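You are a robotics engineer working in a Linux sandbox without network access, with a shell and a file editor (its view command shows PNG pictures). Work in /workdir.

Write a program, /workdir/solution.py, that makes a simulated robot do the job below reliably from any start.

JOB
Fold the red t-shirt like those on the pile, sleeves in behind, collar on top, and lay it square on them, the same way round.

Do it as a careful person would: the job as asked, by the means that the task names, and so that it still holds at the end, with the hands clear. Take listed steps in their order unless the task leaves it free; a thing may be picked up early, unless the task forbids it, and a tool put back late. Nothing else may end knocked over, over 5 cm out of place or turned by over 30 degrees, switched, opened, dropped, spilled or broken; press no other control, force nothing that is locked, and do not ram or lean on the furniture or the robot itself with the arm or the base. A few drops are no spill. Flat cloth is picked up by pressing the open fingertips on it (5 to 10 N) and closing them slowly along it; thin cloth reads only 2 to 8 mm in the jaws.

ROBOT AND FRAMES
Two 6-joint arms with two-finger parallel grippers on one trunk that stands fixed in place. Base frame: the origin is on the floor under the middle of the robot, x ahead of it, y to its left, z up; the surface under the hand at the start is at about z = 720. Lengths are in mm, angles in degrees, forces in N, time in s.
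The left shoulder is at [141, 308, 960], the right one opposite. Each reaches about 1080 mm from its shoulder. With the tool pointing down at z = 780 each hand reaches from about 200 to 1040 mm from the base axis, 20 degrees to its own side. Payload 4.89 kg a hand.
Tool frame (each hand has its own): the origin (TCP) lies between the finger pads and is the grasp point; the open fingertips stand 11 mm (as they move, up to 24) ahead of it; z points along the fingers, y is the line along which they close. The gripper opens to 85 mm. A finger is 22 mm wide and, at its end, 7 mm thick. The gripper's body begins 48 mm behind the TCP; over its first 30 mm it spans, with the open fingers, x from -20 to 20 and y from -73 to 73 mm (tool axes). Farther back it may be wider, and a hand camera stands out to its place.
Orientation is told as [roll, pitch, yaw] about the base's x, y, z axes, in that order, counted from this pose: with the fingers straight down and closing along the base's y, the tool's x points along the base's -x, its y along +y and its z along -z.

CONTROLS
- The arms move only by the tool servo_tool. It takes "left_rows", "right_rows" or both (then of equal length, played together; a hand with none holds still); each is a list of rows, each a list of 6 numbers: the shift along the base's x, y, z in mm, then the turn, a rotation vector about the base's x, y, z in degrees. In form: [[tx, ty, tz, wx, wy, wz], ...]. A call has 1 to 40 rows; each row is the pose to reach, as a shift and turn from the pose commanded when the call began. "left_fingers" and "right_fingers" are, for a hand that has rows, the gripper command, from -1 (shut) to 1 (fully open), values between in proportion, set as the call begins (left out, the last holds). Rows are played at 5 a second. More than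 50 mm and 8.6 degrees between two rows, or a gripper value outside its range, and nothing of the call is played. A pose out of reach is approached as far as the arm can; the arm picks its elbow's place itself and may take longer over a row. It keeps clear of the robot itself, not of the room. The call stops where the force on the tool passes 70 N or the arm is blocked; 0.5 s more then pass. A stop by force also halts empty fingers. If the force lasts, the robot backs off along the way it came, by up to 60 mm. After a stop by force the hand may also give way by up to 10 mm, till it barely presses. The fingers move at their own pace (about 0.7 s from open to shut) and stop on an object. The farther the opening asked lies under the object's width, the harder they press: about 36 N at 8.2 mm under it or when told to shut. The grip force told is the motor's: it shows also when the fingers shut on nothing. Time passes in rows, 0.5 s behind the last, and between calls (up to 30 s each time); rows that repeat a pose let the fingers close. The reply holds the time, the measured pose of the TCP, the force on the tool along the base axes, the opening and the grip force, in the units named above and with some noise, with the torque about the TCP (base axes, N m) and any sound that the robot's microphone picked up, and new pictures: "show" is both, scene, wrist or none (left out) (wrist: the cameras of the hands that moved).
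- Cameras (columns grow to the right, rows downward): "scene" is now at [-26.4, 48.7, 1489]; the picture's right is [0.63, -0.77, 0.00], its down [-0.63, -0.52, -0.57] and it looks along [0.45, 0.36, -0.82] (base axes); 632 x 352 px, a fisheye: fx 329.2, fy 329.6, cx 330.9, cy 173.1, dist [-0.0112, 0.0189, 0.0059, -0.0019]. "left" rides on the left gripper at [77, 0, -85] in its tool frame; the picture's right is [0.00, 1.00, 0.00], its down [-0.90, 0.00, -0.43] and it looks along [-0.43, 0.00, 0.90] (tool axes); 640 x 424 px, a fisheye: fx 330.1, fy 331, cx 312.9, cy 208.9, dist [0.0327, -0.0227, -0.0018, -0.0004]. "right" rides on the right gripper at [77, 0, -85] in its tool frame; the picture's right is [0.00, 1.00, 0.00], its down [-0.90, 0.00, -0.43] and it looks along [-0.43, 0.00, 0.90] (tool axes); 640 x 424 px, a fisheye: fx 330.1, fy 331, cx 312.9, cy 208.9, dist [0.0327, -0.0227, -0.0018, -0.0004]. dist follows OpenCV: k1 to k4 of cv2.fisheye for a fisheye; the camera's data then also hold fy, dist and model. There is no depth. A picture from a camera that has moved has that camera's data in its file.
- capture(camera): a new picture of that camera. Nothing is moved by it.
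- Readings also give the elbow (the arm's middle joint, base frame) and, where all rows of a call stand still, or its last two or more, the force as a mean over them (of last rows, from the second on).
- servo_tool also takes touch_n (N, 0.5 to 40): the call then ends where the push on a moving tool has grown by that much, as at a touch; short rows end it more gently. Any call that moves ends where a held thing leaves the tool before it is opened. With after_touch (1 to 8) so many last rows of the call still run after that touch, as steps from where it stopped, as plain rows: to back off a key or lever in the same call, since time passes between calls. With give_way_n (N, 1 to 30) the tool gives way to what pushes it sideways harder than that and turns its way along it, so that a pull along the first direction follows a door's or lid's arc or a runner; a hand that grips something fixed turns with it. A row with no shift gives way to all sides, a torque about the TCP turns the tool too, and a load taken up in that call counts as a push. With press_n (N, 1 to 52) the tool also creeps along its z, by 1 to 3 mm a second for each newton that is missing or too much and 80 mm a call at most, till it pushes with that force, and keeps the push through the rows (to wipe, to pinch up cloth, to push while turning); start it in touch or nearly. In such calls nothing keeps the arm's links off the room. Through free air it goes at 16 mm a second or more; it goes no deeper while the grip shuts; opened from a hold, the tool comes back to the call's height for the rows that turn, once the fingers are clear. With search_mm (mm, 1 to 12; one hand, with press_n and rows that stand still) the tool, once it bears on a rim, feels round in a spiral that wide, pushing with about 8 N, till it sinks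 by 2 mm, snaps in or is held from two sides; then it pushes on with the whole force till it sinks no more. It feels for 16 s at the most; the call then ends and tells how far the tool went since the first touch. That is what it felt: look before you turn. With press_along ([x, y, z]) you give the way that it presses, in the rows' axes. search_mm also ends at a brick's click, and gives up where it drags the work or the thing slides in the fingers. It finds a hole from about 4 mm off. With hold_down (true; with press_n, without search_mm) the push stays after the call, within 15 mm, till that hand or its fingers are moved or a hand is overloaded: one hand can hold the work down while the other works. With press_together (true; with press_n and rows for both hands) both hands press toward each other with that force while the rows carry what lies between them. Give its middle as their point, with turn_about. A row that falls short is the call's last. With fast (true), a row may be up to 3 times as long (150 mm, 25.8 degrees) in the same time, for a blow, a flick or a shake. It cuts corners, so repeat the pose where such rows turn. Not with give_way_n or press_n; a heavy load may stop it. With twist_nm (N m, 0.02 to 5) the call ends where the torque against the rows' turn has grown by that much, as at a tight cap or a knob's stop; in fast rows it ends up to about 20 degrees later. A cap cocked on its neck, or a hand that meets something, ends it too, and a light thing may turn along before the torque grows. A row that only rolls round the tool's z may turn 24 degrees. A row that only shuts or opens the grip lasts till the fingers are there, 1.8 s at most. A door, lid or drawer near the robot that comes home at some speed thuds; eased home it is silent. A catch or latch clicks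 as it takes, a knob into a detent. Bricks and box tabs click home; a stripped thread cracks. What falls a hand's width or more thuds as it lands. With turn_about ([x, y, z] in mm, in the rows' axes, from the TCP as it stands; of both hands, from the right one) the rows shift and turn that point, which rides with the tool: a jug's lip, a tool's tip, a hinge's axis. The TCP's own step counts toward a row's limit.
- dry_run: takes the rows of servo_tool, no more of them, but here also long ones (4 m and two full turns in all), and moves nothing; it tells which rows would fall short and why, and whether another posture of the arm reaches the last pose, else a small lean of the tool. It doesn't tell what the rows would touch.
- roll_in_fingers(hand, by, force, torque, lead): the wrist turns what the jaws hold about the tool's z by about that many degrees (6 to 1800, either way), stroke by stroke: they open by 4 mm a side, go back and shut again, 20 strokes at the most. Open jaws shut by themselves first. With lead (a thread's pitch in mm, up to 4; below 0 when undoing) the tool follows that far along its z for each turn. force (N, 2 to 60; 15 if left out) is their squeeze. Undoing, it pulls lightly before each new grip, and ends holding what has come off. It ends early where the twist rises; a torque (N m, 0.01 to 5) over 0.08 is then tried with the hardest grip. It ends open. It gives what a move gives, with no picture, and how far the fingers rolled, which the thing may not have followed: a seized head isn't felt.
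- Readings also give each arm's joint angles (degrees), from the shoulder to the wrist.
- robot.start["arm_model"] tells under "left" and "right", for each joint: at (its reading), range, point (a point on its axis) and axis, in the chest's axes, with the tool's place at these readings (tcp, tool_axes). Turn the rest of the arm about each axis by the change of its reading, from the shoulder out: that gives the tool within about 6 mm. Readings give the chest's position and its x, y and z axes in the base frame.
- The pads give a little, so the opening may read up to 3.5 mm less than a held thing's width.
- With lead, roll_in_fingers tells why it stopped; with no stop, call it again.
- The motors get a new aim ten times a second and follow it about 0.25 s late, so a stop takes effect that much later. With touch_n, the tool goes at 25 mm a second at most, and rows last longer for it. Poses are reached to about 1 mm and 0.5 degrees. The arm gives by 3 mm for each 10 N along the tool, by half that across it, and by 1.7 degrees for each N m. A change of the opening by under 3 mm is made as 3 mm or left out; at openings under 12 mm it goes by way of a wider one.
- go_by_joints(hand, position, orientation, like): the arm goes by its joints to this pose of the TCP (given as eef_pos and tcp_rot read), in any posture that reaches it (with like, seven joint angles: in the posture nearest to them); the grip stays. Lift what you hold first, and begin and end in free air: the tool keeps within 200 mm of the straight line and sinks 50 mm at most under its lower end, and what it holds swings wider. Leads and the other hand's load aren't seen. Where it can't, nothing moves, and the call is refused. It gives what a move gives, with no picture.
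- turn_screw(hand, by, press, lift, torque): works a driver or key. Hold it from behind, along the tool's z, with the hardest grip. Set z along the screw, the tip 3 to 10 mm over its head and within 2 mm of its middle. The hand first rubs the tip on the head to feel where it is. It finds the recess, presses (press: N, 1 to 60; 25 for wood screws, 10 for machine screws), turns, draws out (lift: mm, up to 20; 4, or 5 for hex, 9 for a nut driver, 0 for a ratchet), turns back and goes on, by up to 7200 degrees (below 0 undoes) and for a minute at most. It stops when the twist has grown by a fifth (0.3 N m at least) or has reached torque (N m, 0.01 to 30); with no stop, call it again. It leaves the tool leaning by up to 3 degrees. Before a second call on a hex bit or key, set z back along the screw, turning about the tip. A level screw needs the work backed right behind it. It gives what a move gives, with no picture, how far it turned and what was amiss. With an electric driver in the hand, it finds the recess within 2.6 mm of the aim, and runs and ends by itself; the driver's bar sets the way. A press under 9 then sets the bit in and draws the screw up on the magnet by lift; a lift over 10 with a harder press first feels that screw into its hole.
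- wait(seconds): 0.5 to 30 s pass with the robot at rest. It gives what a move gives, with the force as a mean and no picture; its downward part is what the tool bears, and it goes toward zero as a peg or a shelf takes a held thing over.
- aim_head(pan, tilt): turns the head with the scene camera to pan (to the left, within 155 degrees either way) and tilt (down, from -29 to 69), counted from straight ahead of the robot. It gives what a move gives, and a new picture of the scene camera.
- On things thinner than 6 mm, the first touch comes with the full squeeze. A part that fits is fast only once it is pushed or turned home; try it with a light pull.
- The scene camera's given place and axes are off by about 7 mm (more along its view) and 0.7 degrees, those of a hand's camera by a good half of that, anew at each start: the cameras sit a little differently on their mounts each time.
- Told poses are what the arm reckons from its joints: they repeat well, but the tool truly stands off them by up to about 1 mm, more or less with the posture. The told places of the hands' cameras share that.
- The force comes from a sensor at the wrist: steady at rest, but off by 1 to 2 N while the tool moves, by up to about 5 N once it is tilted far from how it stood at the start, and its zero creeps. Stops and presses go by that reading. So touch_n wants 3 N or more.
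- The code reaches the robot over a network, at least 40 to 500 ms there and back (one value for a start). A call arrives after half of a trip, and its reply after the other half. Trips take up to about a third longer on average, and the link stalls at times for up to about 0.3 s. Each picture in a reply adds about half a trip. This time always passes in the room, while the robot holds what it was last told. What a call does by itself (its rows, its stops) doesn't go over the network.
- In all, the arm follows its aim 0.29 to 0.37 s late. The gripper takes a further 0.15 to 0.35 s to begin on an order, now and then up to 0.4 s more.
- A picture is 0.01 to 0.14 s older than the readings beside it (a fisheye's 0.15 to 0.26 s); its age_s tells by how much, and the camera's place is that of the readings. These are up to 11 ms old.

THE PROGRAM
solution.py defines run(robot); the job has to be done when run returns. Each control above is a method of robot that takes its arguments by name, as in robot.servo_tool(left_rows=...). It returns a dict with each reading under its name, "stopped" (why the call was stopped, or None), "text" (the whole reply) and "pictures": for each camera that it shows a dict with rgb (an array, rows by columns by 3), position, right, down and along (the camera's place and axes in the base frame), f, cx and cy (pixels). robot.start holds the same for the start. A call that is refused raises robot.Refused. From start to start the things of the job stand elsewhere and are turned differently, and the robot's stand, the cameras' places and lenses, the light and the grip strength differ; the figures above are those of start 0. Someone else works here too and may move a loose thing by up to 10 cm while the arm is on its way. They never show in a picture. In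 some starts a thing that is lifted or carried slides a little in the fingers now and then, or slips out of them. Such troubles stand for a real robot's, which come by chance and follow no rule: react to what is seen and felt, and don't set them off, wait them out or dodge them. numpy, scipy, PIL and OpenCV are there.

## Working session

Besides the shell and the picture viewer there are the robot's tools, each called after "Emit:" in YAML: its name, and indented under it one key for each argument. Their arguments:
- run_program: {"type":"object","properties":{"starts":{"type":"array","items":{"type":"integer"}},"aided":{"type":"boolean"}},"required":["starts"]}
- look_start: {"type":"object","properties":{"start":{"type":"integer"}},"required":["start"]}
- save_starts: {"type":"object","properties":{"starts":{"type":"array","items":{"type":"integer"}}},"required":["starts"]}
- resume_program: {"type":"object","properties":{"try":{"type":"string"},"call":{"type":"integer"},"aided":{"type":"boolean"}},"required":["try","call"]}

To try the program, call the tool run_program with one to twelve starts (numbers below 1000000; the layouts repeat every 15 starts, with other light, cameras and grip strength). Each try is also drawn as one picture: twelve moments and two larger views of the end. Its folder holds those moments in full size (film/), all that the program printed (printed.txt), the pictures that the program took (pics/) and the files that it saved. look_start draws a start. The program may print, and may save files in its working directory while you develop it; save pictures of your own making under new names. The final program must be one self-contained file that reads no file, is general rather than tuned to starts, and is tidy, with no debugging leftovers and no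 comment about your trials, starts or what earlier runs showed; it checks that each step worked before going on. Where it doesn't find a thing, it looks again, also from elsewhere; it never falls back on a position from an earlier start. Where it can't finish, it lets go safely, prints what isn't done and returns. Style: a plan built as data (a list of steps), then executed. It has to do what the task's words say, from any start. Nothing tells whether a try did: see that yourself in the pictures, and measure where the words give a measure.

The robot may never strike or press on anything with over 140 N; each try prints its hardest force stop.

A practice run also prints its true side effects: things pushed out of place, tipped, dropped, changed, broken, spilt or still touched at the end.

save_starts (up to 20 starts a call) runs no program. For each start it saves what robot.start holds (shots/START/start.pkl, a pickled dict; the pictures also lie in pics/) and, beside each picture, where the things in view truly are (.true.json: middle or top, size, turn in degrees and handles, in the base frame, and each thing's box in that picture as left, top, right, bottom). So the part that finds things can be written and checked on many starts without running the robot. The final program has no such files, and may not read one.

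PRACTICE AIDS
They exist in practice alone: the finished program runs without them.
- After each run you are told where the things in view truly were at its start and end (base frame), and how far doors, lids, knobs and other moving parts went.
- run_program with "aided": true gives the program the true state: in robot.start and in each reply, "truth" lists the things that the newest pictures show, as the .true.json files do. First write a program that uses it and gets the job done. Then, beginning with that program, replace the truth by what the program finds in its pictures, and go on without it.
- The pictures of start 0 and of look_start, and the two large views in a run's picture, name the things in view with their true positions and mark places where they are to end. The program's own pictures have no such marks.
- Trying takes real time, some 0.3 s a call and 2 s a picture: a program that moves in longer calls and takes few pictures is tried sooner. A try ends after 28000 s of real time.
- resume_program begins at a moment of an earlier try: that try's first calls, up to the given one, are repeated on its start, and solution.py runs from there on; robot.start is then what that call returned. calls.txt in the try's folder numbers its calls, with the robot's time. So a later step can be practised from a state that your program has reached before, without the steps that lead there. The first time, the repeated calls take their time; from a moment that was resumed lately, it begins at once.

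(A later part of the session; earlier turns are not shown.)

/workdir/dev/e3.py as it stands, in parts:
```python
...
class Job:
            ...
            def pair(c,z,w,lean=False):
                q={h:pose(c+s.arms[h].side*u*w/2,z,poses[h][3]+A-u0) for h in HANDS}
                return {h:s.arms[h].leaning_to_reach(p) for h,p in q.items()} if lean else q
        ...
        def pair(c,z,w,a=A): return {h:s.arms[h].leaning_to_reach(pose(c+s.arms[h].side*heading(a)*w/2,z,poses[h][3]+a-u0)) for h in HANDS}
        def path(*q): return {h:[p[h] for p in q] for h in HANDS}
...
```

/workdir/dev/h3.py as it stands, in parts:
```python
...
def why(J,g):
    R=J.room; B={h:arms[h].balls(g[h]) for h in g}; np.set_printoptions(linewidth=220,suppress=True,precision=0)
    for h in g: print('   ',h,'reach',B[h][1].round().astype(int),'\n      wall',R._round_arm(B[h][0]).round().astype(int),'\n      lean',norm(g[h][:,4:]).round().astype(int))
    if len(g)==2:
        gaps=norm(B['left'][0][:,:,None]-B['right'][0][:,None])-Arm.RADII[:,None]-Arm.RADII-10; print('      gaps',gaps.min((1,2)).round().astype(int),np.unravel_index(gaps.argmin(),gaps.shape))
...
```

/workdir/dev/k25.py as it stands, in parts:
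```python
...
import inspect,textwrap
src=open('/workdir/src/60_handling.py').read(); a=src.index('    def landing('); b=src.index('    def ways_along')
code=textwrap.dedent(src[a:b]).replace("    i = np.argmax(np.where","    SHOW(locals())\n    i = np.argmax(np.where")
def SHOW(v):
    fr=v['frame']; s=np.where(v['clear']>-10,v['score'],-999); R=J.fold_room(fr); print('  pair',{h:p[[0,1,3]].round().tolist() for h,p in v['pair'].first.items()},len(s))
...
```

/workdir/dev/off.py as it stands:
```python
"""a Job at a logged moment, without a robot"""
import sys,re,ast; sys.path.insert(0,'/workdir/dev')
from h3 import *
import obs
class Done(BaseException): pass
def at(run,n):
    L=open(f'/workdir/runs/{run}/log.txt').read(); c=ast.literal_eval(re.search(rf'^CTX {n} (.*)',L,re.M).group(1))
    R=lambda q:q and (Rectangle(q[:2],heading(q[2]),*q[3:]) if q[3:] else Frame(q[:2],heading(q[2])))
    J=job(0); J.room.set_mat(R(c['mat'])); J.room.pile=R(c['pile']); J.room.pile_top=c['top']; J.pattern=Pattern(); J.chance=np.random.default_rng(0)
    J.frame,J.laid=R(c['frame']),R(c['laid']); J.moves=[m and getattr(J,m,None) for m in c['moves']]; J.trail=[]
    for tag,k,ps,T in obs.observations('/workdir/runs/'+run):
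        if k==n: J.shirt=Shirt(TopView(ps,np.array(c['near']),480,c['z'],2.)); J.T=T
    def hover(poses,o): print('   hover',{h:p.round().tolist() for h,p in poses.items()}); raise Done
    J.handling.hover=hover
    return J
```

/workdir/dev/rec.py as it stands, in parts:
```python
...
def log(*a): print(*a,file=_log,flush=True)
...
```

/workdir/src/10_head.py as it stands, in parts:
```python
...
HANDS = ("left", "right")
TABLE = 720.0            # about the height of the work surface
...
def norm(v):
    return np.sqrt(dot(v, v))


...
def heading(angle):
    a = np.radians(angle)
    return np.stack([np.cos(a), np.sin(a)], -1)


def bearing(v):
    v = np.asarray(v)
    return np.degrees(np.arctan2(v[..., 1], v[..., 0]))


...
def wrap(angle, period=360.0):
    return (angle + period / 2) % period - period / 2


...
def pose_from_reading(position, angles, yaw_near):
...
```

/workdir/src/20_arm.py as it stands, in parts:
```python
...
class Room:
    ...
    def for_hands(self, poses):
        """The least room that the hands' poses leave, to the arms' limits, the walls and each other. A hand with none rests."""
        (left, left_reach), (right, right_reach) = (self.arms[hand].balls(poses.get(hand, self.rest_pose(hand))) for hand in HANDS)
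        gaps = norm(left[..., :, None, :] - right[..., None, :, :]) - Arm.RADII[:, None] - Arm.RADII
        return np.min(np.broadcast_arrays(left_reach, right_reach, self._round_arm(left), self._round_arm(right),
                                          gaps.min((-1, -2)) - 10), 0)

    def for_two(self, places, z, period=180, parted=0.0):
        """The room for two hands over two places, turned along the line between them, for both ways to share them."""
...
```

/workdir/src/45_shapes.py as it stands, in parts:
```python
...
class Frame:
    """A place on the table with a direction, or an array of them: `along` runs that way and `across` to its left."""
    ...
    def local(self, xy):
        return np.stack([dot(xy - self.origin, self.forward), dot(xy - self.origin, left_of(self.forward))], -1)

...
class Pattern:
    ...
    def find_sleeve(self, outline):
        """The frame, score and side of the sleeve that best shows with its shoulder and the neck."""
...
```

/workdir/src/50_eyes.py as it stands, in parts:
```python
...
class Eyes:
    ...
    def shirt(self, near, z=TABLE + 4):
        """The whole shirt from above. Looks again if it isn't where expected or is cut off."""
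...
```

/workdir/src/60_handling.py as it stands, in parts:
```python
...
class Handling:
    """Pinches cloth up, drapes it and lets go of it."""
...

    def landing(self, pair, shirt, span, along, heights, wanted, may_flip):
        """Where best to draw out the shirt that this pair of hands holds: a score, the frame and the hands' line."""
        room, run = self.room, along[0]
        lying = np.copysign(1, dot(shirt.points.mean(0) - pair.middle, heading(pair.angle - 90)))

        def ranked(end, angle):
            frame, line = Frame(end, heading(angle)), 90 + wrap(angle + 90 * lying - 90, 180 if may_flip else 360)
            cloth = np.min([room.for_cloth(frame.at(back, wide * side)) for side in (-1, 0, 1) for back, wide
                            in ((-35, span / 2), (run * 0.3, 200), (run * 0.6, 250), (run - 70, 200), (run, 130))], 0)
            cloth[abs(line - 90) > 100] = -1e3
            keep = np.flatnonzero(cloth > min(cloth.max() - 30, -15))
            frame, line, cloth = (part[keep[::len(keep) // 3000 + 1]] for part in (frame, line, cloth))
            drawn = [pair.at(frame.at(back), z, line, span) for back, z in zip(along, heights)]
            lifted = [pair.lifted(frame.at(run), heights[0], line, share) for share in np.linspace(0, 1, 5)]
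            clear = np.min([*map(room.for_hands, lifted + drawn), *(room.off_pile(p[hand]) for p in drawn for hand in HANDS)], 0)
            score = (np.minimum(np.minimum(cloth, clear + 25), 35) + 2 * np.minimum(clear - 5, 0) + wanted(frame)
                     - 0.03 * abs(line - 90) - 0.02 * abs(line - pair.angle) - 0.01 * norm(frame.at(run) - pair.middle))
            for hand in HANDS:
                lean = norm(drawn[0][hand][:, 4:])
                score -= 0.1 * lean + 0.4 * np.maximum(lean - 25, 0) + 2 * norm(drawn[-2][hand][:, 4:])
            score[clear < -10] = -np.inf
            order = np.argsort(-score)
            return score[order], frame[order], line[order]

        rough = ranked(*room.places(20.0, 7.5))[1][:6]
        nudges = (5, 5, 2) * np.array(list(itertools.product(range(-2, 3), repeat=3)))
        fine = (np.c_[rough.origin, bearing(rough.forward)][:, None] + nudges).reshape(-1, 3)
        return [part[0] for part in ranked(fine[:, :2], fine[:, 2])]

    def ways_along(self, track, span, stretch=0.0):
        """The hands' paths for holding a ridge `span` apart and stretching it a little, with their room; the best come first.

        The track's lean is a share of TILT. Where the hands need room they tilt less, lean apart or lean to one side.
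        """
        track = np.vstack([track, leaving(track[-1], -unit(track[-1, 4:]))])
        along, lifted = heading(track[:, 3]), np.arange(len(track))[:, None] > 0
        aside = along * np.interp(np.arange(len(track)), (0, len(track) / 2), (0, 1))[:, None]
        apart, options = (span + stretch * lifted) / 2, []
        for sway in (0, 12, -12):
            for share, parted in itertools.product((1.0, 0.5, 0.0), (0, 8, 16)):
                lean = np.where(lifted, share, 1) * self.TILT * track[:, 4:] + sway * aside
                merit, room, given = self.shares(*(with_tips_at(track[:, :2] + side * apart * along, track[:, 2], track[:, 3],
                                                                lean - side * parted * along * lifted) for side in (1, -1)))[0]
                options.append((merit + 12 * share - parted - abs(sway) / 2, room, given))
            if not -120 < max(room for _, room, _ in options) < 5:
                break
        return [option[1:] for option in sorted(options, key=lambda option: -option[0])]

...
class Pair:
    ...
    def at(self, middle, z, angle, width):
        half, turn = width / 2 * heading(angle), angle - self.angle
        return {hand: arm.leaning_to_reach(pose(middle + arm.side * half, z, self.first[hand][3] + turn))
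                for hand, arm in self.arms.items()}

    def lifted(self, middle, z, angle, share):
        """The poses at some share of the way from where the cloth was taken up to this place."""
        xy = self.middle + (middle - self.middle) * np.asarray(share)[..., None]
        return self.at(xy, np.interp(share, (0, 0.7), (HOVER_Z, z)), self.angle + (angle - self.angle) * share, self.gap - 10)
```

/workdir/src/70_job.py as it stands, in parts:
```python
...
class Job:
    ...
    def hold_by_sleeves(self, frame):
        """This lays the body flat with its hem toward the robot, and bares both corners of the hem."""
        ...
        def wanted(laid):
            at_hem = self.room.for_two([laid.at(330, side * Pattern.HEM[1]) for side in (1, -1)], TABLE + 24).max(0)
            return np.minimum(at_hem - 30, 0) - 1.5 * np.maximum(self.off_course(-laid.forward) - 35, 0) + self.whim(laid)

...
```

View /workdir/view/a.png

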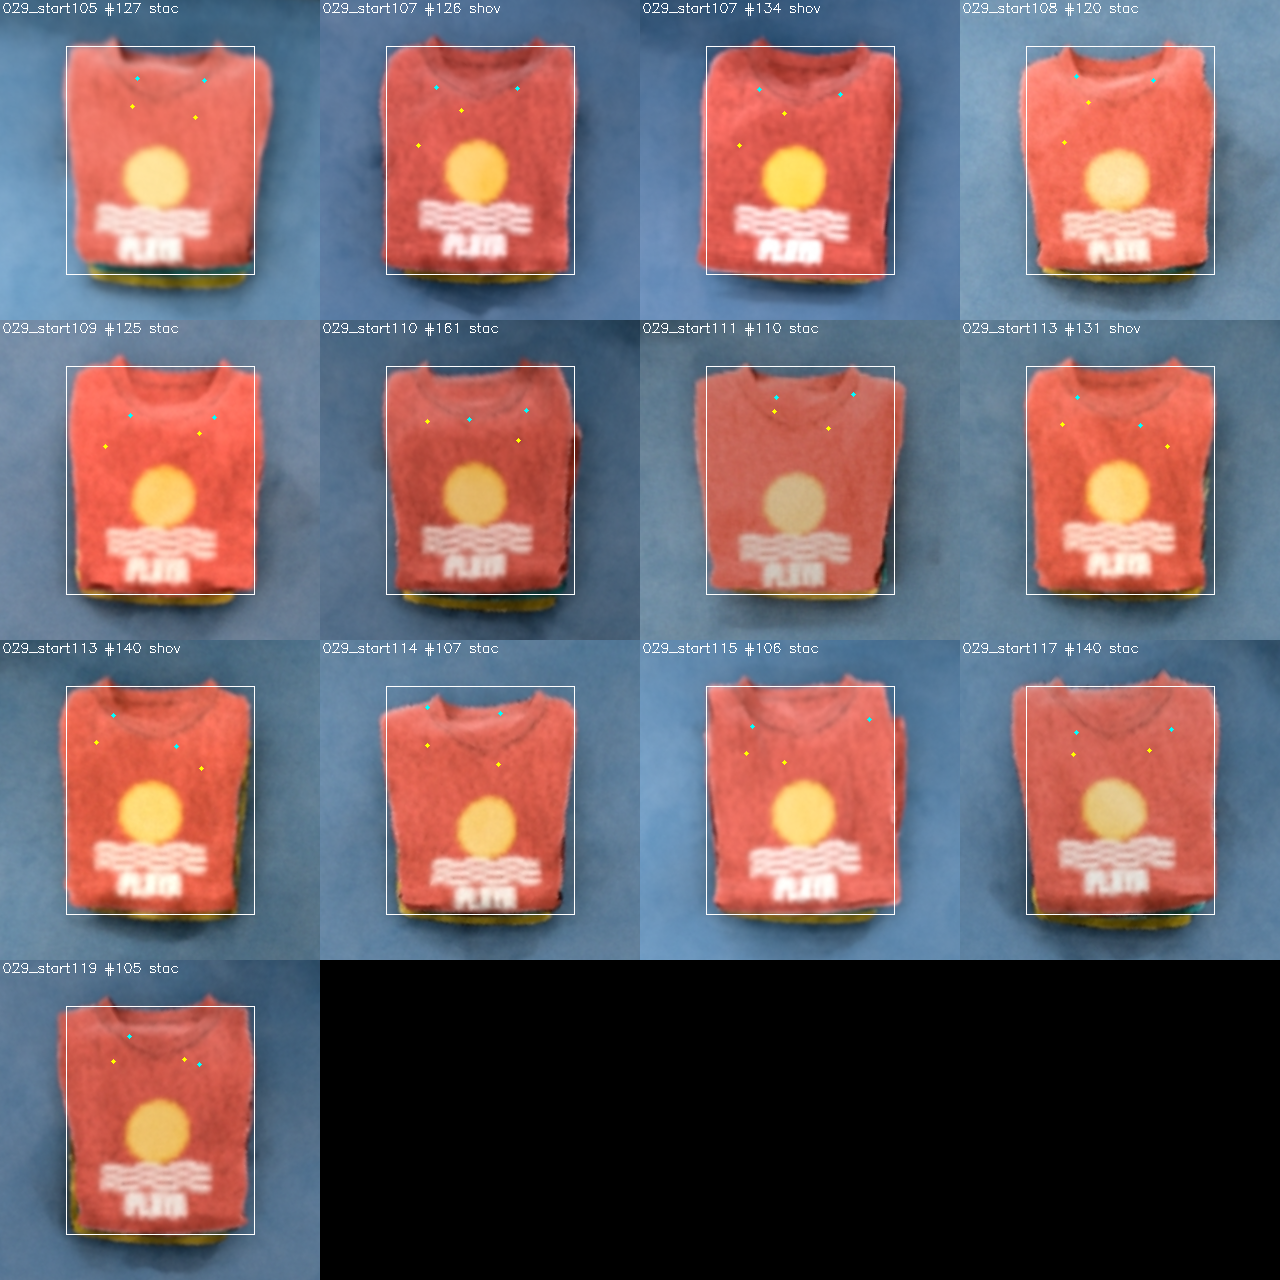

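```bash
cd /workdir && grep -v "^CTX" runs/029_start116/log.txt | awk '/^OBS hold_by_sleeves 71/,/^OBS hold_by_hem 88/' | cut -c1-260;  grep -v "^CTX" runs/029_start116/log.txt | awk '/^OBS hold_by_sleeves 159/,/^OBS hold_by_hem 178/' | cut -c1-260; grep -v "^CTX" runs/029_start116/log.txt | awk '/^OBS hold_by_sleeves 271/,/^OBS hold_by_hem 295/' | cut -c1-260;  grep -v "^CTX" runs/029_start116/log.txt | awk '/^OBS hold_by_sleeves 332/,/^OBS hold_by_hem 346/' | cut -c1-260
```

```text
OBS hold_by_sleeves 71 [ 510.1 -343. ] area 119740.0 print 6168.0 {'centre': [512.0, -360.0, 725.0], 'top_z': 750.0, 'own_corners': [[523.0, -108.0, 732.0], [259.0, -258.0, 727.0], [379.0, -579.0, 721.0], [755.0, -337.0, 742.0]], 'lies_open': 0.82, 'neck': [59
  = find_hem (F([ 396.3 -191.6] -56.1) 0.91)
  = neck [ 585.2 -482. ]
  = flat_frame None
>> hold_by_hem F([ 396.3 -191.6] -56.1)
#72 [1073] t=143.5 n=7 left=-0.06 right=-0.06  |l 520 -130 811.0 r 0 0 -101 F -0 0 -1 w40.3 |r 283 -270 812.2 r -6 6 -11 F -0 0 -1 w40.3
  = has_moved False
  = has_moved False
#75 [1079] t=144.6 n=1   |l 520 -130 765.2 r 0 0 -101 F -0 0 -0 w40.3 |r 283 -269 765.6 r -6 6 -11 F -0 0 0 w40.3
#76 [1093] t=146.5 n=6 touch_n=6 touch |l 520 -131 744.6 r 0 0 -101 F -1 0 2 w40.9
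#77 [1111] t=148.3 n=6 touch_n=6 touch |r 283 -269 747.3 r -6 6 -11 F -1 -0 2 w40.0
#78 [1173] t=153.9 n=1 left=-1.0 right=-1.0  |l 519 -131 746.0 r 0 -0 -101 F -1 -0 4 w3.9 |r 283 -269 747.4 r -6 6 -11 F -0 1 0 w1.1
#79 [1245] t=158.6 n=18  STOP stopped in row 18 (right hand): the held thing left the tool; the commanded pose is now the measured one |l 849 -227 1205.7 r 43 -53 -89 F -2 -0 1 w3.9 |r 756 -482 1220.0 r 0 0 24 F -0 0 1 w0.0
!! trouble in hold_by_hem a move with the shirt was stopped, or the shirt slipped
#80 [1312] t=164.0 n=24   |l 519 -131 785.1 r 0 0 -101 F -0 -1 0 w3.6 |r 282 -268 787.3 r -6 6 -11 F -1 0 -0 w0.0
#81 [1332] t=167.2 n=9 left=0.18  |l 520 -131 900.0 r 0 0 -101 F -0 0 0 w50.1
#82 [1335] t=170.2 n=9 right=0.18  |r 282 -269 899.7 r -6 5 -11 F -1 1 -1 w50.4
  = put_down None
#83 [1338] t=172.9 n=7 left=1.0 right=1.0  |l 442 -104 1220.4 r -16 -7 -32 F -1 -0 -0 w84.8 |r 421 -399 1219.4 r 11 6 -33 F -0 0 0 w85.1
#86 [1345] t=174.8 n=5 left=1.0 right=1.0  |l 554 1 1220.6 r -17 -6 -16 F -1 -1 1 w84.8 |r 597 -292 1220.2 r 12 6 -16 F -0 -0 1 w85.1
OBS hold_by_hem 88 [ 679.1 -207. ] area 44388.0 print 0.0 {'centre': [687.0, -224.0, 737.0], 'top_z': 771.0, 'own_corners': [[491.0, -108.0, 727.0], [644.0, -166.0, 723.0], [839.0, -306.0, 721.0], [731.0, -171.0, 721.0]], 'lies_open': 0.32, 'neck': [835.0, -24
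OBS hold_by_sleeves 159 [ 498.1 -341. ] area 133836.0 print 6608.0 {'centre': [496.0, -360.0, 724.0], 'top_z': 743.0, 'own_corners': [[484.0, -107.0, 734.0], [240.0, -266.0, 731.0], [368.0, -583.0, 722.0], [757.0, -330.0, 732.0]], 'lies_open': 0.92, 'neck': [6
  = find_hem (F([ 368.1 -186.3] -54.7) 0.94)
  = neck [ 593.9 -499. ]
  = flat_frame None
>> hold_by_hem F([ 368.1 -186.3] -54.7)
#160 [2244] t=335.4 n=7 left=-0.06 right=-0.06  |l 488 -119 812.1 r 0 -0 -100 F -0 -1 -0 w40.3 |r 263 -270 811.5 r -9 8 -10 F -1 1 -1 w40.0
  = has_moved False
  = has_moved False
#163 [2248] t=336.5 n=1   |l 489 -118 765.6 r 0 -0 -99 F -0 -0 0 w40.3 |r 263 -270 764.5 r -9 8 -10 F -0 0 0 w40.0
#164 [2254] t=338.5 n=6 touch_n=6 touch |l 489 -118 744.4 r 0 -0 -100 F -1 0 1 w40.9
#165 [2263] t=340.1 n=6 touch_n=6 touch |r 263 -270 748.6 r -9 8 -10 F -1 0 2 w40.0
#166 [2300] t=345.8 n=1 left=-1.0 right=-1.0  |l 489 -119 745.8 r 0 -0 -100 F -2 1 4 w3.6 |r 263 -270 748.4 r -10 8 -10 F -1 1 -0 w2.0
#167 [2333] t=350.1 n=18   |l 848 -228 1206.9 r 44 -52 -91 F -1 -0 1 w3.1 |r 757 -480 1218.7 r 0 0 22 F 0 0 -0 w2.0
#168 [2351] t=352.2 n=4 touch_n=3.5 STOP stopped in row 4 (right hand): the held thing left the tool; the commanded pose is now the measured one |l 862 -200 1206.8 r 44 -52 -91 F -2 -0 0 w3.1 |r 743 -510 1219.5 r -0 0 22 F -0 1 -0 w0.0
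#169 [2384] t=356.8 n=19   |l 412 -9 750.2 r -0 0 -68 F 0 -0 1 w3.1 |r 286 -289 749.8 r -1 8 22 F -1 0 0 w0.0
!! trouble in hold_by_hem a move with the shirt was stopped, or the shirt slipped
#170 [2403] t=359.9 n=12   |l 489 -118 785.1 r 0 -0 -100 F -1 -0 -0 w3.1 |r 263 -270 789.0 r -9 8 -10 F -1 0 -0 w0.0
#171 [2418] t=363.1 n=9 left=0.18  |l 489 -118 900.3 r 0 -0 -100 F -0 -0 -1 w50.1
#172 [2420] t=366.1 n=9 right=0.18  |r 263 -270 900.2 r -9 8 -10 F -1 1 -1 w50.4
  = put_down None
#173 [2422] t=368.9 n=7 left=1.0 right=1.0  |l 436 -107 1219.8 r -16 -7 -34 F -1 -0 0 w85.1 |r 418 -394 1219.9 r 10 7 -34 F -0 -0 0 w85.1
#176 [2426] t=370.8 n=5 left=1.0 right=1.0  |l 546 5 1220.3 r -15 -1 -14 F -1 -1 0 w85.1 |r 552 -249 1219.8 r 12 6 -14 F -1 -1 0 w85.1
OBS hold_by_hem 178 [ 622.1 -162. ] area 63812.0 print 6940.0 {'centre': [636.0, -138.0, 732.0], 'top_z': 774.0, 'own_corners': [[454.0, -157.0, 729.0], [579.0, -86.0, 722.0], [761.0, -255.0, 721.0], [720.0, -60.0, 725.0]], 'lies_open': 0.43, 'neck': [782.0, -
OBS hold_by_sleeves 271 [ 496.1 -336. ] area 132244.0 print 5836.0 {'centre': [493.0, -358.0, 724.0], 'top_z': 742.0, 'own_corners': [[496.0, -104.0, 734.0], [234.0, -272.0, 724.0], [357.0, -570.0, 721.0], [749.0, -331.0, 730.0]], 'lies_open': 0.9, 'neck': [59
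  = find_hem (F([ 371. -182.] -55.4) 0.92)
  = neck [ 589.4 -493.2]
  = flat_frame None
>> hold_by_hem F([ 371. -182.] -55.4)
#272 [3405] t=591.7 n=7 left=-0.06 right=-0.06  |l 487 -121 812.8 r 0 0 -100 F -1 0 0 w40.9 |r 261 -272 810.8 r -9 8 -12 F -1 0 0 w40.0
  = has_moved False
  = has_moved False
#275 [3411] t=592.9 n=1   |l 488 -120 766.0 r 0 0 -100 F 0 0 -0 w40.9 |r 261 -272 764.7 r -9 8 -11 F -1 1 -0 w40.0
#276 [3421] t=594.8 n=6 touch_n=6 touch |l 488 -120 744.5 r 0 0 -100 F -1 -0 2 w40.9
#277 [3429] t=596.5 n=6 touch_n=6 touch |r 260 -272 748.4 r -9 8 -11 F -0 0 2 w40.0
#278 [3437] t=597.9 n=1 left=-1.0 right=-1.0  |l 488 -121 745.9 r 0 0 -100 F -2 -0 3 w3.6 |r 260 -272 748.5 r -9 8 -11 F -1 1 -1 w0.0
!! trouble in hold_by_hem the fingers shut on nothing
#279 [3454] t=601.3 n=10 left=0.18  |l 488 -121 899.6 r 0 -0 -100 F -1 -0 -0 w49.6
#280 [3464] t=604.6 n=10 right=0.18  |r 260 -272 899.7 r -9 8 -11 F -1 1 -1 w50.4
  = put_down None
#281 [3466] t=607.2 n=7 left=1.0 right=1.0  |l 436 -107 1220.4 r -16 -7 -33 F -1 -0 0 w85.1 |r 417 -390 1219.5 r 10 7 -33 F -0 -0 0 w85.1
OBS hold_by_hem 283 [ 491.1 -335. ] area 131548.0 print 5932.0 {'centre': [491.0, -355.0, 724.0], 'top_z': 742.0, 'own_corners': [[493.0, -93.0, 722.0], [235.0, -260.0, 722.0], [357.0, -570.0, 721.0], [744.0, -320.0, 731.0]], 'lies_open': 0.9, 'neck': [591.0, 
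  = find_hem (F([ 367.7 -178.6] -56.5) 0.94)
  = neck [ 586.1 -494. ]
  = flat_frame None
>> hold_by_hem F([ 367.7 -178.6] -56.5)
#284 [3485] t=617.7 n=7 left=-0.06 right=-0.06  |l 487 -119 810.8 r -0 0 -102 F -1 0 -1 w40.3 |r 261 -261 810.7 r -9 8 -12 F -0 0 -1 w40.3
  = has_moved False
  = has_moved False
#287 [3489] t=618.9 n=1   |l 487 -119 765.0 r -0 -0 -102 F -1 -0 0 w40.3 |r 260 -261 764.5 r -9 8 -12 F -1 1 -1 w40.3
#288 [3496] t=620.8 n=6 touch_n=6 touch |l 488 -120 744.6 r -0 -0 -102 F -1 -0 2 w40.9
#289 [3504] t=622.5 n=6 touch_n=6 touch |r 260 -261 748.6 r -9 8 -12 F -0 0 2 w40.3
#290 [3538] t=628.1 n=1 left=-1.0 right=-1.0  |l 488 -120 745.9 r -0 -0 -102 F -2 0 4 w4.8 |r 260 -261 747.9 r -9 8 -12 F -1 1 -1 w0.0
!! trouble in hold_by_hem the fingers shut on nothing
#291 [3561] t=632.0 n=10 left=0.18  |l 487 -120 900.0 r -0 -0 -102 F -2 -0 0 w50.4
#292 [3572] t=635.2 n=10 right=0.18  |r 260 -261 899.0 r -9 7 -12 F -1 1 -1 w49.6
  = put_down None
#293 [3574] t=637.8 n=7 left=1.0 right=1.0  |l 434 -108 1219.7 r -16 -6 -33 F -1 -0 1 w85.1 |r 416 -387 1219.3 r 10 8 -34 F -0 -0 0 w85.1
OBS hold_by_hem 295 [ 490.1 -333. ] area 132164.0 print 5984.0 {'centre': [491.0, -354.0, 724.0], 'top_z': 742.0, 'own_corners': [[491.0, -89.0, 722.0], [233.0, -259.0, 722.0], [357.0, -570.0, 721.0], [744.0, -319.0, 731.0]], 'lies_open': 0.9, 'neck': [591.0, 
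OBS hold_by_sleeves 332 [ 501.1 -346. ] area 127420.0 print 5972.0 {'centre': [497.0, -360.0, 725.0], 'top_z': 743.0, 'own_corners': [[520.0, -107.0, 722.0], [247.0, -259.0, 732.0], [371.0, -586.0, 728.0], [752.0, -338.0, 731.0]], 'lies_open': 0.87, 'neck': [5
  = find_hem (F([ 378.2 -177.9] -59.0) 0.94)
  = neck [ 586.4 -487.6]
  = flat_frame None
>> hold_by_hem F([ 378.2 -177.9] -59.0)
#333 [3937] t=730.7 n=7 left=-0.06 right=-0.06  |l 507 -128 811.6 r 0 0 -104 F -0 -0 0 w40.0 |r 269 -262 811.6 r -6 5 -14 F -0 0 0 w40.0
  = has_moved False
  = has_moved False
#336 [3941] t=731.8 n=1   |l 508 -128 765.4 r 0 0 -104 F -1 0 -0 w40.0 |r 269 -262 765.3 r -6 5 -14 F -1 0 0 w40.0
#337 [3948] t=733.8 n=6 touch_n=6 touch |l 508 -128 744.6 r 0 0 -104 F -1 0 2 w40.0
#338 [3956] t=735.6 n=6 touch_n=6 touch |r 269 -262 747.4 r -6 5 -14 F -0 -0 3 w40.0
#339 [3988] t=741.2 n=1 left=-1.0 right=-1.0  |l 507 -129 746.0 r 0 0 -104 F -2 0 4 w3.9 |r 269 -262 747.3 r -7 5 -14 F 0 2 2 w3.1
#340 [4012] t=746.3 n=18   |l 849 -228 1207.4 r 44 -52 -91 F -2 -0 1 w3.9 |r 756 -480 1220.0 r -0 0 22 F 0 -0 -1 w2.8
#341 [4020] t=748.2 n=4 touch_n=3.5 touch |l 858 -208 1207.4 r 44 -52 -91 F -3 -3 1 w3.9 |r 747 -499 1220.3 r 0 -0 22 F 1 2 -0 w3.1
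#342 [4046] t=753.5 n=19   |l 408 -18 749.4 r 0 0 -68 F -2 -1 1 w3.9 |r 292 -280 748.8 r -2 8 22 F 0 1 0 w3.1
#343 [4057] t=756.1 n=7 left=0.06 right=0.06  |l 372 -2 793.7 r 0 -0 -68 F -1 -0 -0 w44.8 |r 254 -264 792.8 r -2 8 22 F -0 0 -1 w44.8
  = hold_by_hem F([ 347.5 -149.7] -24.5)
#344 [4059] t=758.1 n=7 left=1.0 right=1.0  |l 482 -61 1218.8 r -15 -1 -24 F -1 -0 -0 w84.8 |r 444 -308 1218.7 r 11 6 -23 F 0 -1 0 w84.8
OBS hold_by_hem 346 [ 506.5 -225.7] area 130992.0 print 6652.0 {'centre': [538.0, -226.0, 726.0], 'top_z': 759.0, 'own_corners': [[404.0, 9.0, 722.0], [270.0, -274.0, 727.0], [546.0, -437.0, 721.0], [714.0, -115.0, 723.0]], 'lies_open': 0.89, 'neck': [718.0, -
```

```bash
cd /workdir && cat > dev/k29.py <<'EOF'
"""where the hem ends up after a hold by the sleeves; and pinches against their lean"""
import sys,re,glob; sys.path.insert(0,'/workdir/dev')
from h3 import *
F=lambda s:(lambda m:Frame((float(m.group(1)),float(m.group(2))),heading(float(m.group(3)))))(re.search(r'F\(\[ *(\S+) +([^\s\]]+) *\] ([-\d.]+)',s))
out=[]; pin=[]
for f in sorted(glob.glob('/workdir/runs/02[5-9]*/log.txt')):
    L=open(f).read().split('\n'); laid=None; tag=''
    for k,l in enumerate(L):
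        if l.startswith('>> '): tag=l.split()[1]
        if l.startswith('  = hold_by_sleeves'): laid=F(l)
        if l.startswith('  = find_hem') and laid is not None:
            if float(l.split()[-1].strip(')'))>.8: h=F(l); out.append([*laid.local(h.origin),wrap(bearing(h.forward)-bearing(-laid.forward))])
            laid=None
        if l.startswith('#') and 'n=1 ' in l and '=-1.0' in l:
            for m in re.finditer(r'\|([lr]) (\S+) (\S+) (\S+) r (\S+) (\S+) (\S+) F \S+ \S+ (\S+) w(\S+)',l):
                v=[float(x) for x in m.groups()[1:]]; p=pose_from_reading(v[:3],v[3:6],0)
                pin.append((abs(p[4:]@heading(p[3]+90)),abs(p[4:]@heading(p[3])),v[2],v[6],v[7],tag,f.split('/')[3]))
out=np.array(out); print(out.mean(0),out.std(0),out.min(0),out.max(0))
for q in sorted(pin)[::-1]:
    if np.hypot(q[0],q[1])>3: print('askew %.0f pitch %.0f z %.1f F %.0f w %.1f %s %s'%q)
for t in sorted({q[5] for q in pin}):
    a=np.array([q[2:5] for q in pin if q[5]==t and np.hypot(q[0],q[1])<=3]); print(t,len(a),a.mean(0).round(1),np.percentile(a[:,2],[0,5,50]))
EOF
python3 dev/k29.py; grep "= hold_by_sleeves" runs/029_start116/log.txt runs/029_start113/log.txt runs/029_start107/log.txt runs/028_start{86,101,83}/log.txt
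```

```text
[2.77335651e+02 2.65692110e-01 4.89473684e-01] [21.26694193 14.40399058  2.62007662] [240.03769633 -35.17070104  -4.9       ] [325.4029935   38.34674237  12.4       ]
askew 10 pitch 8 z 748.4 F -0 w 2.0 hold_by_hem 029_start116
askew 9 pitch 8 z 747.9 F -1 w 0.0 hold_by_hem 029_start116
askew 9 pitch 8 z 748.5 F -1 w 0.0 hold_by_hem 029_start116
askew 8 pitch 8 z 747.7 F 1 w 2.0 fold_side 029_start111
askew 8 pitch 9 z 748.2 F 3 w 2.7 fold_side 029_start117
askew 8 pitch 9 z 748.8 F 1 w 2.4 fold_side 028_start87
askew 7 pitch 5 z 747.3 F 2 w 3.1 hold_by_hem 029_start116
askew 6 pitch 6 z 747.7 F 2 w 3.2 fold_side 029_start105
askew 6 pitch 6 z 747.4 F 0 w 1.1 hold_by_hem 029_start116
askew 6 pitch 6 z 747.4 F 1 w 3.2 fold_side 026_start60
askew 6 pitch 10 z 748.1 F 2 w 2.9 fold_side 025_start35
askew 5 pitch 6 z 748.1 F 1 w 2.1 fold_side 026_start65
askew 4 pitch 1 z 746.3 F 4 w 4.3 hold_by_ends 025_start38
askew 4 pitch 2 z 746.5 F 3 w 4.0 hold_by_ends 026_start68
askew 3 pitch 1 z 746.4 F 5 w 4.3 draw_out 026_start68
askew 3 pitch 2 z 747.6 F 8 w 5.1 draw_out 025_start30
askew 3 pitch 2 z 749.2 F 3 w 4.8 hold_by_sleeves 028_start101
askew 3 pitch 2 z 746.0 F 2 w 4.3 hold_by_hem 025_start30
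askew 3 pitch 3 z 746.6 F 4 w 3.5 fold_side 028_start75
askew 3 pitch 3 z 747.0 F 5 w 2.4 hold_by_hem 028_start83
askew 2 pitch 4 z 793.5 F 5 w 7.6 take_off_pile 026_start60
askew 2 pitch 12 z 748.6 F 10 w 2.0 hold_by_hem 025_start41
askew 1 pitch 4 z 794.4 F 7 w 6.4 take_off_pile 028_start75
draw_out 120 [746.5   7.2   4.9] [2.6 3.2 4.5]
fold_side 172 [746.6   4.4   3.9] [1.7 3.1 3.9]
hold_by_ends 164 [746.2   4.4   4.2] [1.9 2.9 4. ]
hold_by_hem 146 [746.4   4.3   3.7] [2.    2.725 3.65 ]
hold_by_sleeves 139 [747.3   4.3   3.7] [2.3  2.69 3.6 ]
shove_pile 18 [748.1  12.8   7. ] [6.3   6.385 7.15 ]
stack 56 [748.   12.2   6.9] [5.5 6.  6.8]
take_off_pile 3 [791.8   7.    5.2] [5.1  5.11 5.2 ]
runs/029_start116/log.txt:  = hold_by_sleeves F([ 547.5 -429.7] 123.5)
runs/029_start116/log.txt:  = hold_by_sleeves F([ 547.5 -429.7] 123.5)
runs/029_start116/log.txt:  = hold_by_sleeves F([ 547.5 -429.7] 123.5)
runs/029_start116/log.txt:  = hold_by_sleeves F([ 547.5 -429.7] 123.5)
runs/029_start113/log.txt:  = hold_by_sleeves F([ 575.2 -352.7] 131.0)
runs/029_start107/log.txt:  = hold_by_sleeves F([ 725.9 -264.8] -180.0)
runs/028_start86/log.txt:  = hold_by_sleeves F([ 667.3 -491.5] 157.5)
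runs/028_start101/log.txt:  = hold_by_sleeves F([ 673.5 -521.5] 157.5)
runs/028_start101/log.txt:  = hold_by_sleeves F([ 333.5 -421.5] 15.0)
runs/028_start101/log.txt:  = hold_by_sleeves F([ 673.5 -521.5] 157.5)
runs/028_start83/log.txt:  = hold_by_sleeves F([ 578.  -329.8] 135.0)
```

```bash
cd /workdir && for s in 029_start111 029_start117 029_start105 028_start87; do grep "= flat_frame F" runs/$s/log.txt | tail -1; grep -A9 ">> fold_side" runs/$s/log.txt | grep "n=1 left=-1" | cut -c1-200; done; cat > dev/k30.py <<'EOF'
"""landings of the hold by the sleeves at logged moments"""
import sys; sys.path.insert(0,'/workdir/dev')
from off import *
import textwrap
src=open('/workdir/src/60_handling.py').read(); a=src.index('    def landing('); b=src.index('    def ways_along')
code=textwrap.dedent(src[a:b]).replace("        order = np.argsort(-score)","        SHOW(locals())\n        order = np.argsort(-score)")
def SHOW(v):
    fr=v['frame']; s=v['score'].copy(); print('  pair',{h:p[[0,1,3]].round().tolist() for h,p in v['pair'].first.items()},len(s))
    for k in range(4 if len(s)>760 else 1):
        i=np.argmax(s); f=fr[i]
        print('    ',f.origin.round(),round(bearing(f.forward),1),'score',s[i].round(),'cloth',v['cloth'][i].round(),'clear',v['clear'][i].round(),'wanted',v['wanted'](f).round(),'hem',[round(J.room.for_two([f.at(d,w*145) for w in (1,-1)],TABLE+24).max(0)) for d in (240,280,320)],'lean',[round(norm(v['drawn'][0][h][i,4:])) for h in HANDS],[round(norm(v['drawn'][-2][h][i,4:])) for h in HANDS])
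        s[abs(wrap(bearing(fr.forward)-bearing(f.forward)))<10]=-np.inf
G=Handling.landing.__globals__; G['SHOW']=SHOW; exec(code,G); Handling.landing=G['landing']
for a in sys.argv[1:]:
    r,n=a.split(':'); J=at(r,int(n)); print(a); top,_,_=J.pattern.find_sleeve(J.shirt.outline); J.moves.append(J.hold_by_sleeves)
    try: J.hold_by_sleeves(top)
    except Done: pass
    except Trouble as e: print(e)
EOF
python3 dev/k30.py 029_start116:54 029_start116:315
```

```text
  = flat_frame F([374.2 264.2] -1.6)
  = flat_frame F([361.1 271.7] 0.7)
  = flat_frame F([357.7 276.3] -3.5)
  = flat_frame F([411.6 230.9] -1.0)
029_start116:54
  pair {'left': [302.0, -142.0, -147.0], 'right': [639.0, -394.0, 60.0]} 2999
     [ 322. -420.] 15.0 score -152.0 cloth 43.0 clear 1.0 wanted -166.0 hem [100, 73, 43] lean [4, 0] [0, 0]
     [ 542. -460.] 45.0 score -178.0 cloth 44.0 clear 8.0 wanted -199.0 hem [28, -6, -40] lean [0, 32] [0, 0]
     [ 402. -380.] 30.0 score -179.0 cloth 67.0 clear 12.0 wanted -209.0 hem [40, 8, -25] lean [0, 8] [0, 0]
     [ 302. -400.] 0.0 score -210.0 cloth 33.0 clear -1.0 wanted -188.0 hem [83, 59, 33] lean [64, 0] [0, 4]
  pair {'left': [302.0, -142.0, -147.0], 'right': [639.0, -394.0, 60.0]} 750
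     [ 328. -425.] 13.0 score -139.0 cloth 37.0 clear 12.0 wanted -169.0 hem [100, 74, 44] lean [8, 0] [0, 0]
  pair {'left': [302.0, -142.0, -147.0], 'right': [639.0, -394.0, -120.0]} 2999
     [ 322. -420.] 15.0 score -152.0 cloth 43.0 clear 1.0 wanted -166.0 hem [100, 73, 43] lean [4, 0] [0, 0]
     [ 542. -460.] 45.0 score -178.0 cloth 44.0 clear 8.0 wanted -199.0 hem [28, -6, -40] lean [0, 32] [0, 0]
     [ 402. -380.] 30.0 score -179.0 cloth 67.0 clear 12.0 wanted -209.0 hem [40, 8, -25] lean [0, 8] [0, 0]
     [ 302. -400.] 0.0 score -210.0 cloth 33.0 clear -1.0 wanted -188.0 hem [83, 59, 33] lean [64, 0] [0, 4]
  pair {'left': [302.0, -142.0, -147.0], 'right': [639.0, -394.0, -120.0]} 750
     [ 328. -425.] 13.0 score -139.0 cloth 37.0 clear 12.0 wanted -169.0 hem [100, 74, 44] lean [8, 0] [0, 0]
  pair {'left': [302.0, -142.0, 33.0], 'right': [639.0, -394.0, 60.0]} 2999
     [ 542. -420.] 127.5 score -151.0 cloth 1.0 clear -5.0 wanted -69.0 hem [-43, -49, -48] lean [0, 12] [28, 0]
     [ 322. -420.] 15.0 score -152.0 cloth 43.0 clear 1.0 wanted -166.0 hem [100, 73, 43] lean [4, 0] [0, 0]
     [ 522. -420.] 112.5 score -160.0 cloth -6.0 clear -2.0 wanted -45.0 hem [9, 5, 5] lean [0, 0] [44, 0]
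     [ 322. -400.] 0.0 score -170.0 cloth 39.0 clear 5.0 wanted -193.0 hem [71, 46, 20] lean [24, 0] [0, 0]
  pair {'left': [302.0, -142.0, 33.0], 'right': [639.0, -394.0, 60.0]} 713
     [ 548. -430.] 123.5 score -131.0 cloth 18.0 clear -2.0 wanted -55.0 hem [-26, -29, -25] lean [0, 8] [36, 0]
  pair {'left': [302.0, -142.0, 33.0], 'right': [639.0, -394.0, -120.0]} 2999
     [ 322. -420.] 15.0 score -152.0 cloth 43.0 clear 1.0 wanted -166.0 hem [100, 73, 43] lean [4, 0] [0, 0]
     [ 322. -400.] 0.0 score -170.0 cloth 39.0 clear 5.0 wanted -193.0 hem [71, 46, 20] lean [24, 0] [0, 0]
     [ 542. -460.] 45.0 score -178.0 cloth 44.0 clear 8.0 wanted -199.0 hem [28, -6, -40] lean [0, 32] [0, 0]
     [ 422. -380.] 30.0 score -202.0 cloth 53.0 clear 3.0 wanted -221.0 hem [28, -4, -37] lean [0, 12] [0, 0]
  pair {'left': [302.0, -142.0, 33.0], 'right': [639.0, -394.0, -120.0]} 750
     [ 328. -425.] 15.0 score -141.0 cloth 43.0 clear 5.0 wanted -166.0 hem [100, 73, 43] lean [4, 0] [0, 0]
   hover {'left': [302.0, -142.0, 744.0, 33.0, 0.0, 0.0], 'right': [639.0, -394.0, 744.0, 60.0, 0.0, 0.0]}
029_start116:315
  pair {'left': [443.0, -103.0, 15.0], 'right': [543.0, -539.0, 12.0]} 2999
     [ 542. -420.] 127.5 score -130.0 cloth 1.0 clear -5.0 wanted -48.0 hem [-43, -49, -48] lean [0, 12] [28, 0]
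     [ 522. -420.] 112.5 score -138.0 cloth -6.0 clear -2.0 wanted -24.0 hem [9, 5, 5] lean [0, 0] [44, 0]
     [ 322. -420.] 15.0 score -153.0 cloth 43.0 clear 1.0 wanted -169.0 hem [100, 73, 43] lean [4, 0] [0, 0]
     [ 542. -460.] 45.0 score -170.0 cloth 44.0 clear 8.0 wanted -191.0 hem [28, -6, -40] lean [0, 32] [0, 0]
  pair {'left': [443.0, -103.0, 15.0], 'right': [543.0, -539.0, 12.0]} 729
     [ 548. -430.] 123.5 score -110.0 cloth 18.0 clear -2.0 wanted -34.0 hem [-26, -29, -25] lean [0, 8] [36, 0]
  pair {'left': [443.0, -103.0, -165.0], 'right': [543.0, -539.0, 12.0]} 2999
     [ 322. -420.] 15.0 score -153.0 cloth 43.0 clear 1.0 wanted -169.0 hem [100, 73, 43] lean [4, 0] [0, 0]
     [ 542. -460.] 45.0 score -170.0 cloth 44.0 clear 8.0 wanted -191.0 hem [28, -6, -40] lean [0, 32] [0, 0]
     [ 322. -400.] 0.0 score -172.0 cloth 39.0 clear 14.0 wanted -201.0 hem [71, 46, 20] lean [24, 0] [0, 0]
     [ 402. -380.] 30.0 score -176.0 cloth 67.0 clear 12.0 wanted -206.0 hem [40, 8, -25] lean [0, 8] [0, 0]
  pair {'left': [443.0, -103.0, -165.0], 'right': [543.0, -539.0, 12.0]} 750
     [ 328. -425.] 13.0 score -141.0 cloth 37.0 clear 12.0 wanted -172.0 hem [100, 74, 44] lean [8, 0] [0, 0]
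  pair {'left': [443.0, -103.0, 15.0], 'right': [543.0, -539.0, -168.0]} 2999
     [ 322. -420.] 15.0 score -153.0 cloth 43.0 clear 1.0 wanted -169.0 hem [100, 73, 43] lean [4, 0] [0, 0]
     [ 542. -460.] 45.0 score -170.0 cloth 44.0 clear 8.0 wanted -191.0 hem [28, -6, -40] lean [0, 32] [0, 0]
     [ 322. -400.] 0.0 score -177.0 cloth 39.0 clear 5.0 wanted -201.0 hem [71, 46, 20] lean [24, 0] [0, 0]
     [ 402. -340.] 30.0 score -204.0 cloth 39.0 clear 5.0 wanted -228.0 hem [17, -15, -47] lean [0, 8] [0, 0]
  pair {'left': [443.0, -103.0, 15.0], 'right': [543.0, -539.0, -168.0]} 750
     [ 328. -425.] 15.0 score -143.0 cloth 43.0 clear 5.0 wanted -169.0 hem [100, 73, 43] lean [4, 0] [0, 0]
  pair {'left': [443.0, -103.0, -165.0], 'right': [543.0, -539.0, -168.0]} 2999
     [ 322. -420.] 15.0 score -153.0 cloth 43.0 clear 1.0 wanted -169.0 hem [100, 73, 43] lean [4, 0] [0, 0]
     [ 542. -460.] 45.0 score -170.0 cloth 44.0 clear 8.0 wanted -191.0 hem [28, -6, -40] lean [0, 32] [0, 0]
     [ 322. -400.] 0.0 score -172.0 cloth 39.0 clear 16.0 wanted -201.0 hem [71, 46, 20] lean [24, 0] [0, 0]
     [ 402. -380.] 30.0 score -176.0 cloth 67.0 clear 12.0 wanted -206.0 hem [40, 8, -25] lean [0, 8] [0, 0]
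  pair {'left': [443.0, -103.0, -165.0], 'right': [543.0, -539.0, -168.0]} 750
     [ 328. -425.] 13.0 score -141.0 cloth 37.0 clear 12.0 wanted -172.0 hem [100, 74, 44] lean [8, 0] [0, 0]
   hover {'left': [443.0, -103.0, 744.0, 15.0, 0.0, 0.0], 'right': [543.0, -539.0, 744.0, 12.0, 0.0, 0.0]}
```

```bash
cd /workdir && cat > /tmp/q.py <<'EOF'
import sys; sys.path.insert(0,'/workdir/dev')
from off import *
_l=Handling.landing
def landing(s,pair,shirt,span,along,heights,wanted,may_flip):
    print({h:p[[0,1,3]].round().tolist() for h,p in pair.first.items()})
    for xy,a in (((673,-511),160),((620,-470),145)):
        f=Frame(xy,heading(a)); line=a-90
        P=[pair.lifted(f.at(along[0]),heights[0],line,x) for x in np.linspace(0,1,5)]+[pair.at(f.at(b),z,line,span) for b,z in zip(along,heights)]
        g={h:np.array([p[h] for p in P]) for h in HANDS}; print(xy,a,s.room.for_hands(g).round(), wanted(f))
        if a==160: why(J,g)
    return _l(s,pair,shirt,span,along,heights,wanted,may_flip)
Handling.landing=landing
J=at('029_start116',315); top,_,_=J.pattern.find_sleeve(J.shirt.outline); J.moves.append(J.hold_by_sleeves)
try: J.hold_by_sleeves(top)
except Done: pass
EOF
python3 /tmp/q.py | head -48; for s in 029_start111 029_start117 029_start105 028_start87; do grep -A12 ">> fold_side" runs/$s/log.txt | grep "left=-1" | cut -c1-200; done
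```

```text
{'left': [443.0, -103.0, 15.0], 'right': [543.0, -539.0, 12.0]}
(673, -511) 160 [ 81.  96. 126.  47.   5.   1.  43. 106.  89.  56.  16.  24.   3. -11.
 -11.] -18.20694224950175
    left reach [204 204 178 130 125 131 127 113  89  56  16  24  17  15  18] 
      wall [ 81  96 158 226 224 227 178 118  92  73  50  26   3 -11 -11] 
      lean [ 0  0  0  0  0  0  0  0  0  0  0 12 24 36 36]
    right reach [204 204 126  47  18  24  43 106 168 204 204 204 204 204 204] 
      wall [208 211 220 300 300 300 240 180 165 151 160 105  51  15  15] 
      lean [0 0 0 0 8 8 0 0 0 0 0 0 0 0 0]
      gaps [170 160 142  93   5   1  71 132 190 236 232 225 217 216 224] (np.int64(5), np.int64(4), np.int64(13))
(620, -470) 145 [  81.   70.   68.   14.  -93. -106.  -26.   22.   24.   26.   16.    6.   -4.  -11.  -10.] -85.13457179039276
{'left': [443.0, -103.0, -165.0], 'right': [543.0, -539.0, 12.0]}
(673, -511) 160 [ 81.  96.  99.  47.  10.   7.  43.  49.  43.  38.  16.  24.   3. -11. -11.] -18.20694224950175
    left reach [137 118  99  82  66  63  56  49  43  38  16  24  17  15  18] 
      wall [ 81  96 158 226 224 227 178 118  92  73  50  26   3 -11 -11] 
      lean [ 0  0  0  0  0  0  0  0  0  0  0 12 24 36 36]
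    right reach [204 204 126  47  18  24  43 106 168 204 204 204 204 204 204] 
      wall [208 211 220 300 300 300 240 180 165 151 160 105  51  15  15] 
      lean [0 0 0 0 8 8 0 0 0 0 0 0 0 0 0]
      gaps [207 196 163  98  10   7  71 132 190 238 232 225 217 216 224] (np.int64(5), np.int64(7), np.int64(13))
(620, -470) 145 [  81.   70.   58.   14.  -93. -106.  -26.   -7.   -7.   -8.   -9.  -36. -116. -140.  -16.] -85.13457179039276
{'left': [443.0, -103.0, 15.0], 'right': [543.0, -539.0, -168.0]}
(673, -511) 160 [ 81.  86.  93.  47.   5.   1.  43.  91.  71.  56.  16.  24.  -1. -37. -37.] -18.20694224950175
    left reach [204 204 178 130 125 131 127 113  89  56  16  24  17  15  18] 
      wall [ 81  96 158 226 224 227 178 118  92  73  50  26   3 -11 -11] 
      lean [ 0  0  0  0  0  0  0  0  0  0  0 12 24 36 36]
    right reach [87 86 93 47 18 24 43 91 71 56 45 36 29 25 25] 
      wall [202 234 220 300 300 300 240 180 165 162 108  54  -1 -37 -37] 
      lean [0 0 0 0 8 8 0 0 0 0 0 0 0 0 0]
      gaps [170 160 142  93   5   1  71 132 190 236 232 225 217 216 224] (np.int64(5), np.int64(4), np.int64(13))
(620, -470) 145 [  81.   66.   52.   14.  -93. -106.  -26.   12.   23.   -8.  -11.  -14. -104. -132.  -58.] -85.13457179039276
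{'left': [443.0, -103.0, -165.0], 'right': [543.0, -539.0, -168.0]}
(673, -511) 160 [ 81.  86.  93.  47.  10.   7.  43.  49.  43.  38.  16.  24.  -1. -37. -37.] -18.20694224950175
    left reach [137 118  99  82  66  63  56  49  43  38  16  24  17  15  18] 
      wall [ 81  96 158 226 224 227 178 118  92  73  50  26   3 -11 -11] 
      lean [ 0  0  0  0  0  0  0  0  0  0  0 12 24 36 36]
    right reach [87 86 93 47 18 24 43 91 71 56 45 36 29 25 25] 
      wall [202 234 220 300 300 300 240 180 165 162 108  54  -1 -37 -37] 
      lean [0 0 0 0 8 8 0 0 0 0 0 0 0 0 0]
      gaps [207 196 163  98  10   7  71 132 190 238 232 225 217 216 224] (np.int64(5), np.int64(7), np.int64(13))
(620, -470) 145 [  81.   66.   52.   14.  -93. -106.  -26.   -7.   -7.   -8.  -11.  -36. -116. -140.  -58.] -85.13457179039276
   hover {'left': [443.0, -103.0, 744.0, 15.0, 0.0, 0.0], 'right': [543.0, -539.0, 744.0, 12.0, 0.0, 0.0]}
#76 [1113] t=182.0 n=1 left=-1.0 right=-1.0  |l 761 337 745.9 r 0 0 -2 F -0 -0 4 w4.3 |r 392 347 745.7 r 0 0 -2 F 0 -1 5 w4.9
#90 [1328] t=212.6 n=1 left=-1.0 right=-1.0  |l 384 227 746.7 r 0 -0 -2 F 0 -0 3 w4.0 |r 756 212 747.7 r 8 -8 -2 F -1 -1 1 w2.0
#106 [1604] t=218.6 n=1 left=-1.0 right=-1.0  |l 740 360 746.5 r 0 0 1 F 0 -1 2 w3.5 |r 375 355 746.7 r -0 0 1 F 1 -0 4 w4.1
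#120 [1874] t=250.3 n=1 left=-1.0 right=-1.0  |l 376 222 746.4 r 0 -0 2 F -0 -0 6 w4.1 |r 740 232 748.2 r 8 -9 1 F -0 1 3 w2.7
#93 [1406] t=207.9 n=1 left=-1.0 right=-1.0  |l 750 336 746.6 r -0 -0 -4 F 0 -1 4 w3.6 |r 380 357 746.5 r -0 0 -4 F 0 -1 4 w3.6
#107 [1571] t=238.2 n=1 left=-1.0 right=-1.0  |l 365 237 746.8 r 0 -0 -4 F -0 -1 3 w3.6 |r 740 208 747.7 r 6 -6 -4 F -0 -0 2 w3.2
#91 [1374] t=179.8 n=1 left=-1.0 right=-1.0  |l 785 310 746.1 r 0 0 0 F -0 -0 4 w4.0 |r 429 311 746.5 r 0 0 -0 F -0 -0 5 w4.0
#104 [1579] t=206.9 n=1 left=-1.0 right=-1.0  |l 420 180 746.6 r 0 0 0 F -0 0 5 w4.4 |r 788 180 748.8 r 8 -9 0 F -0 0 1 w2.4
```

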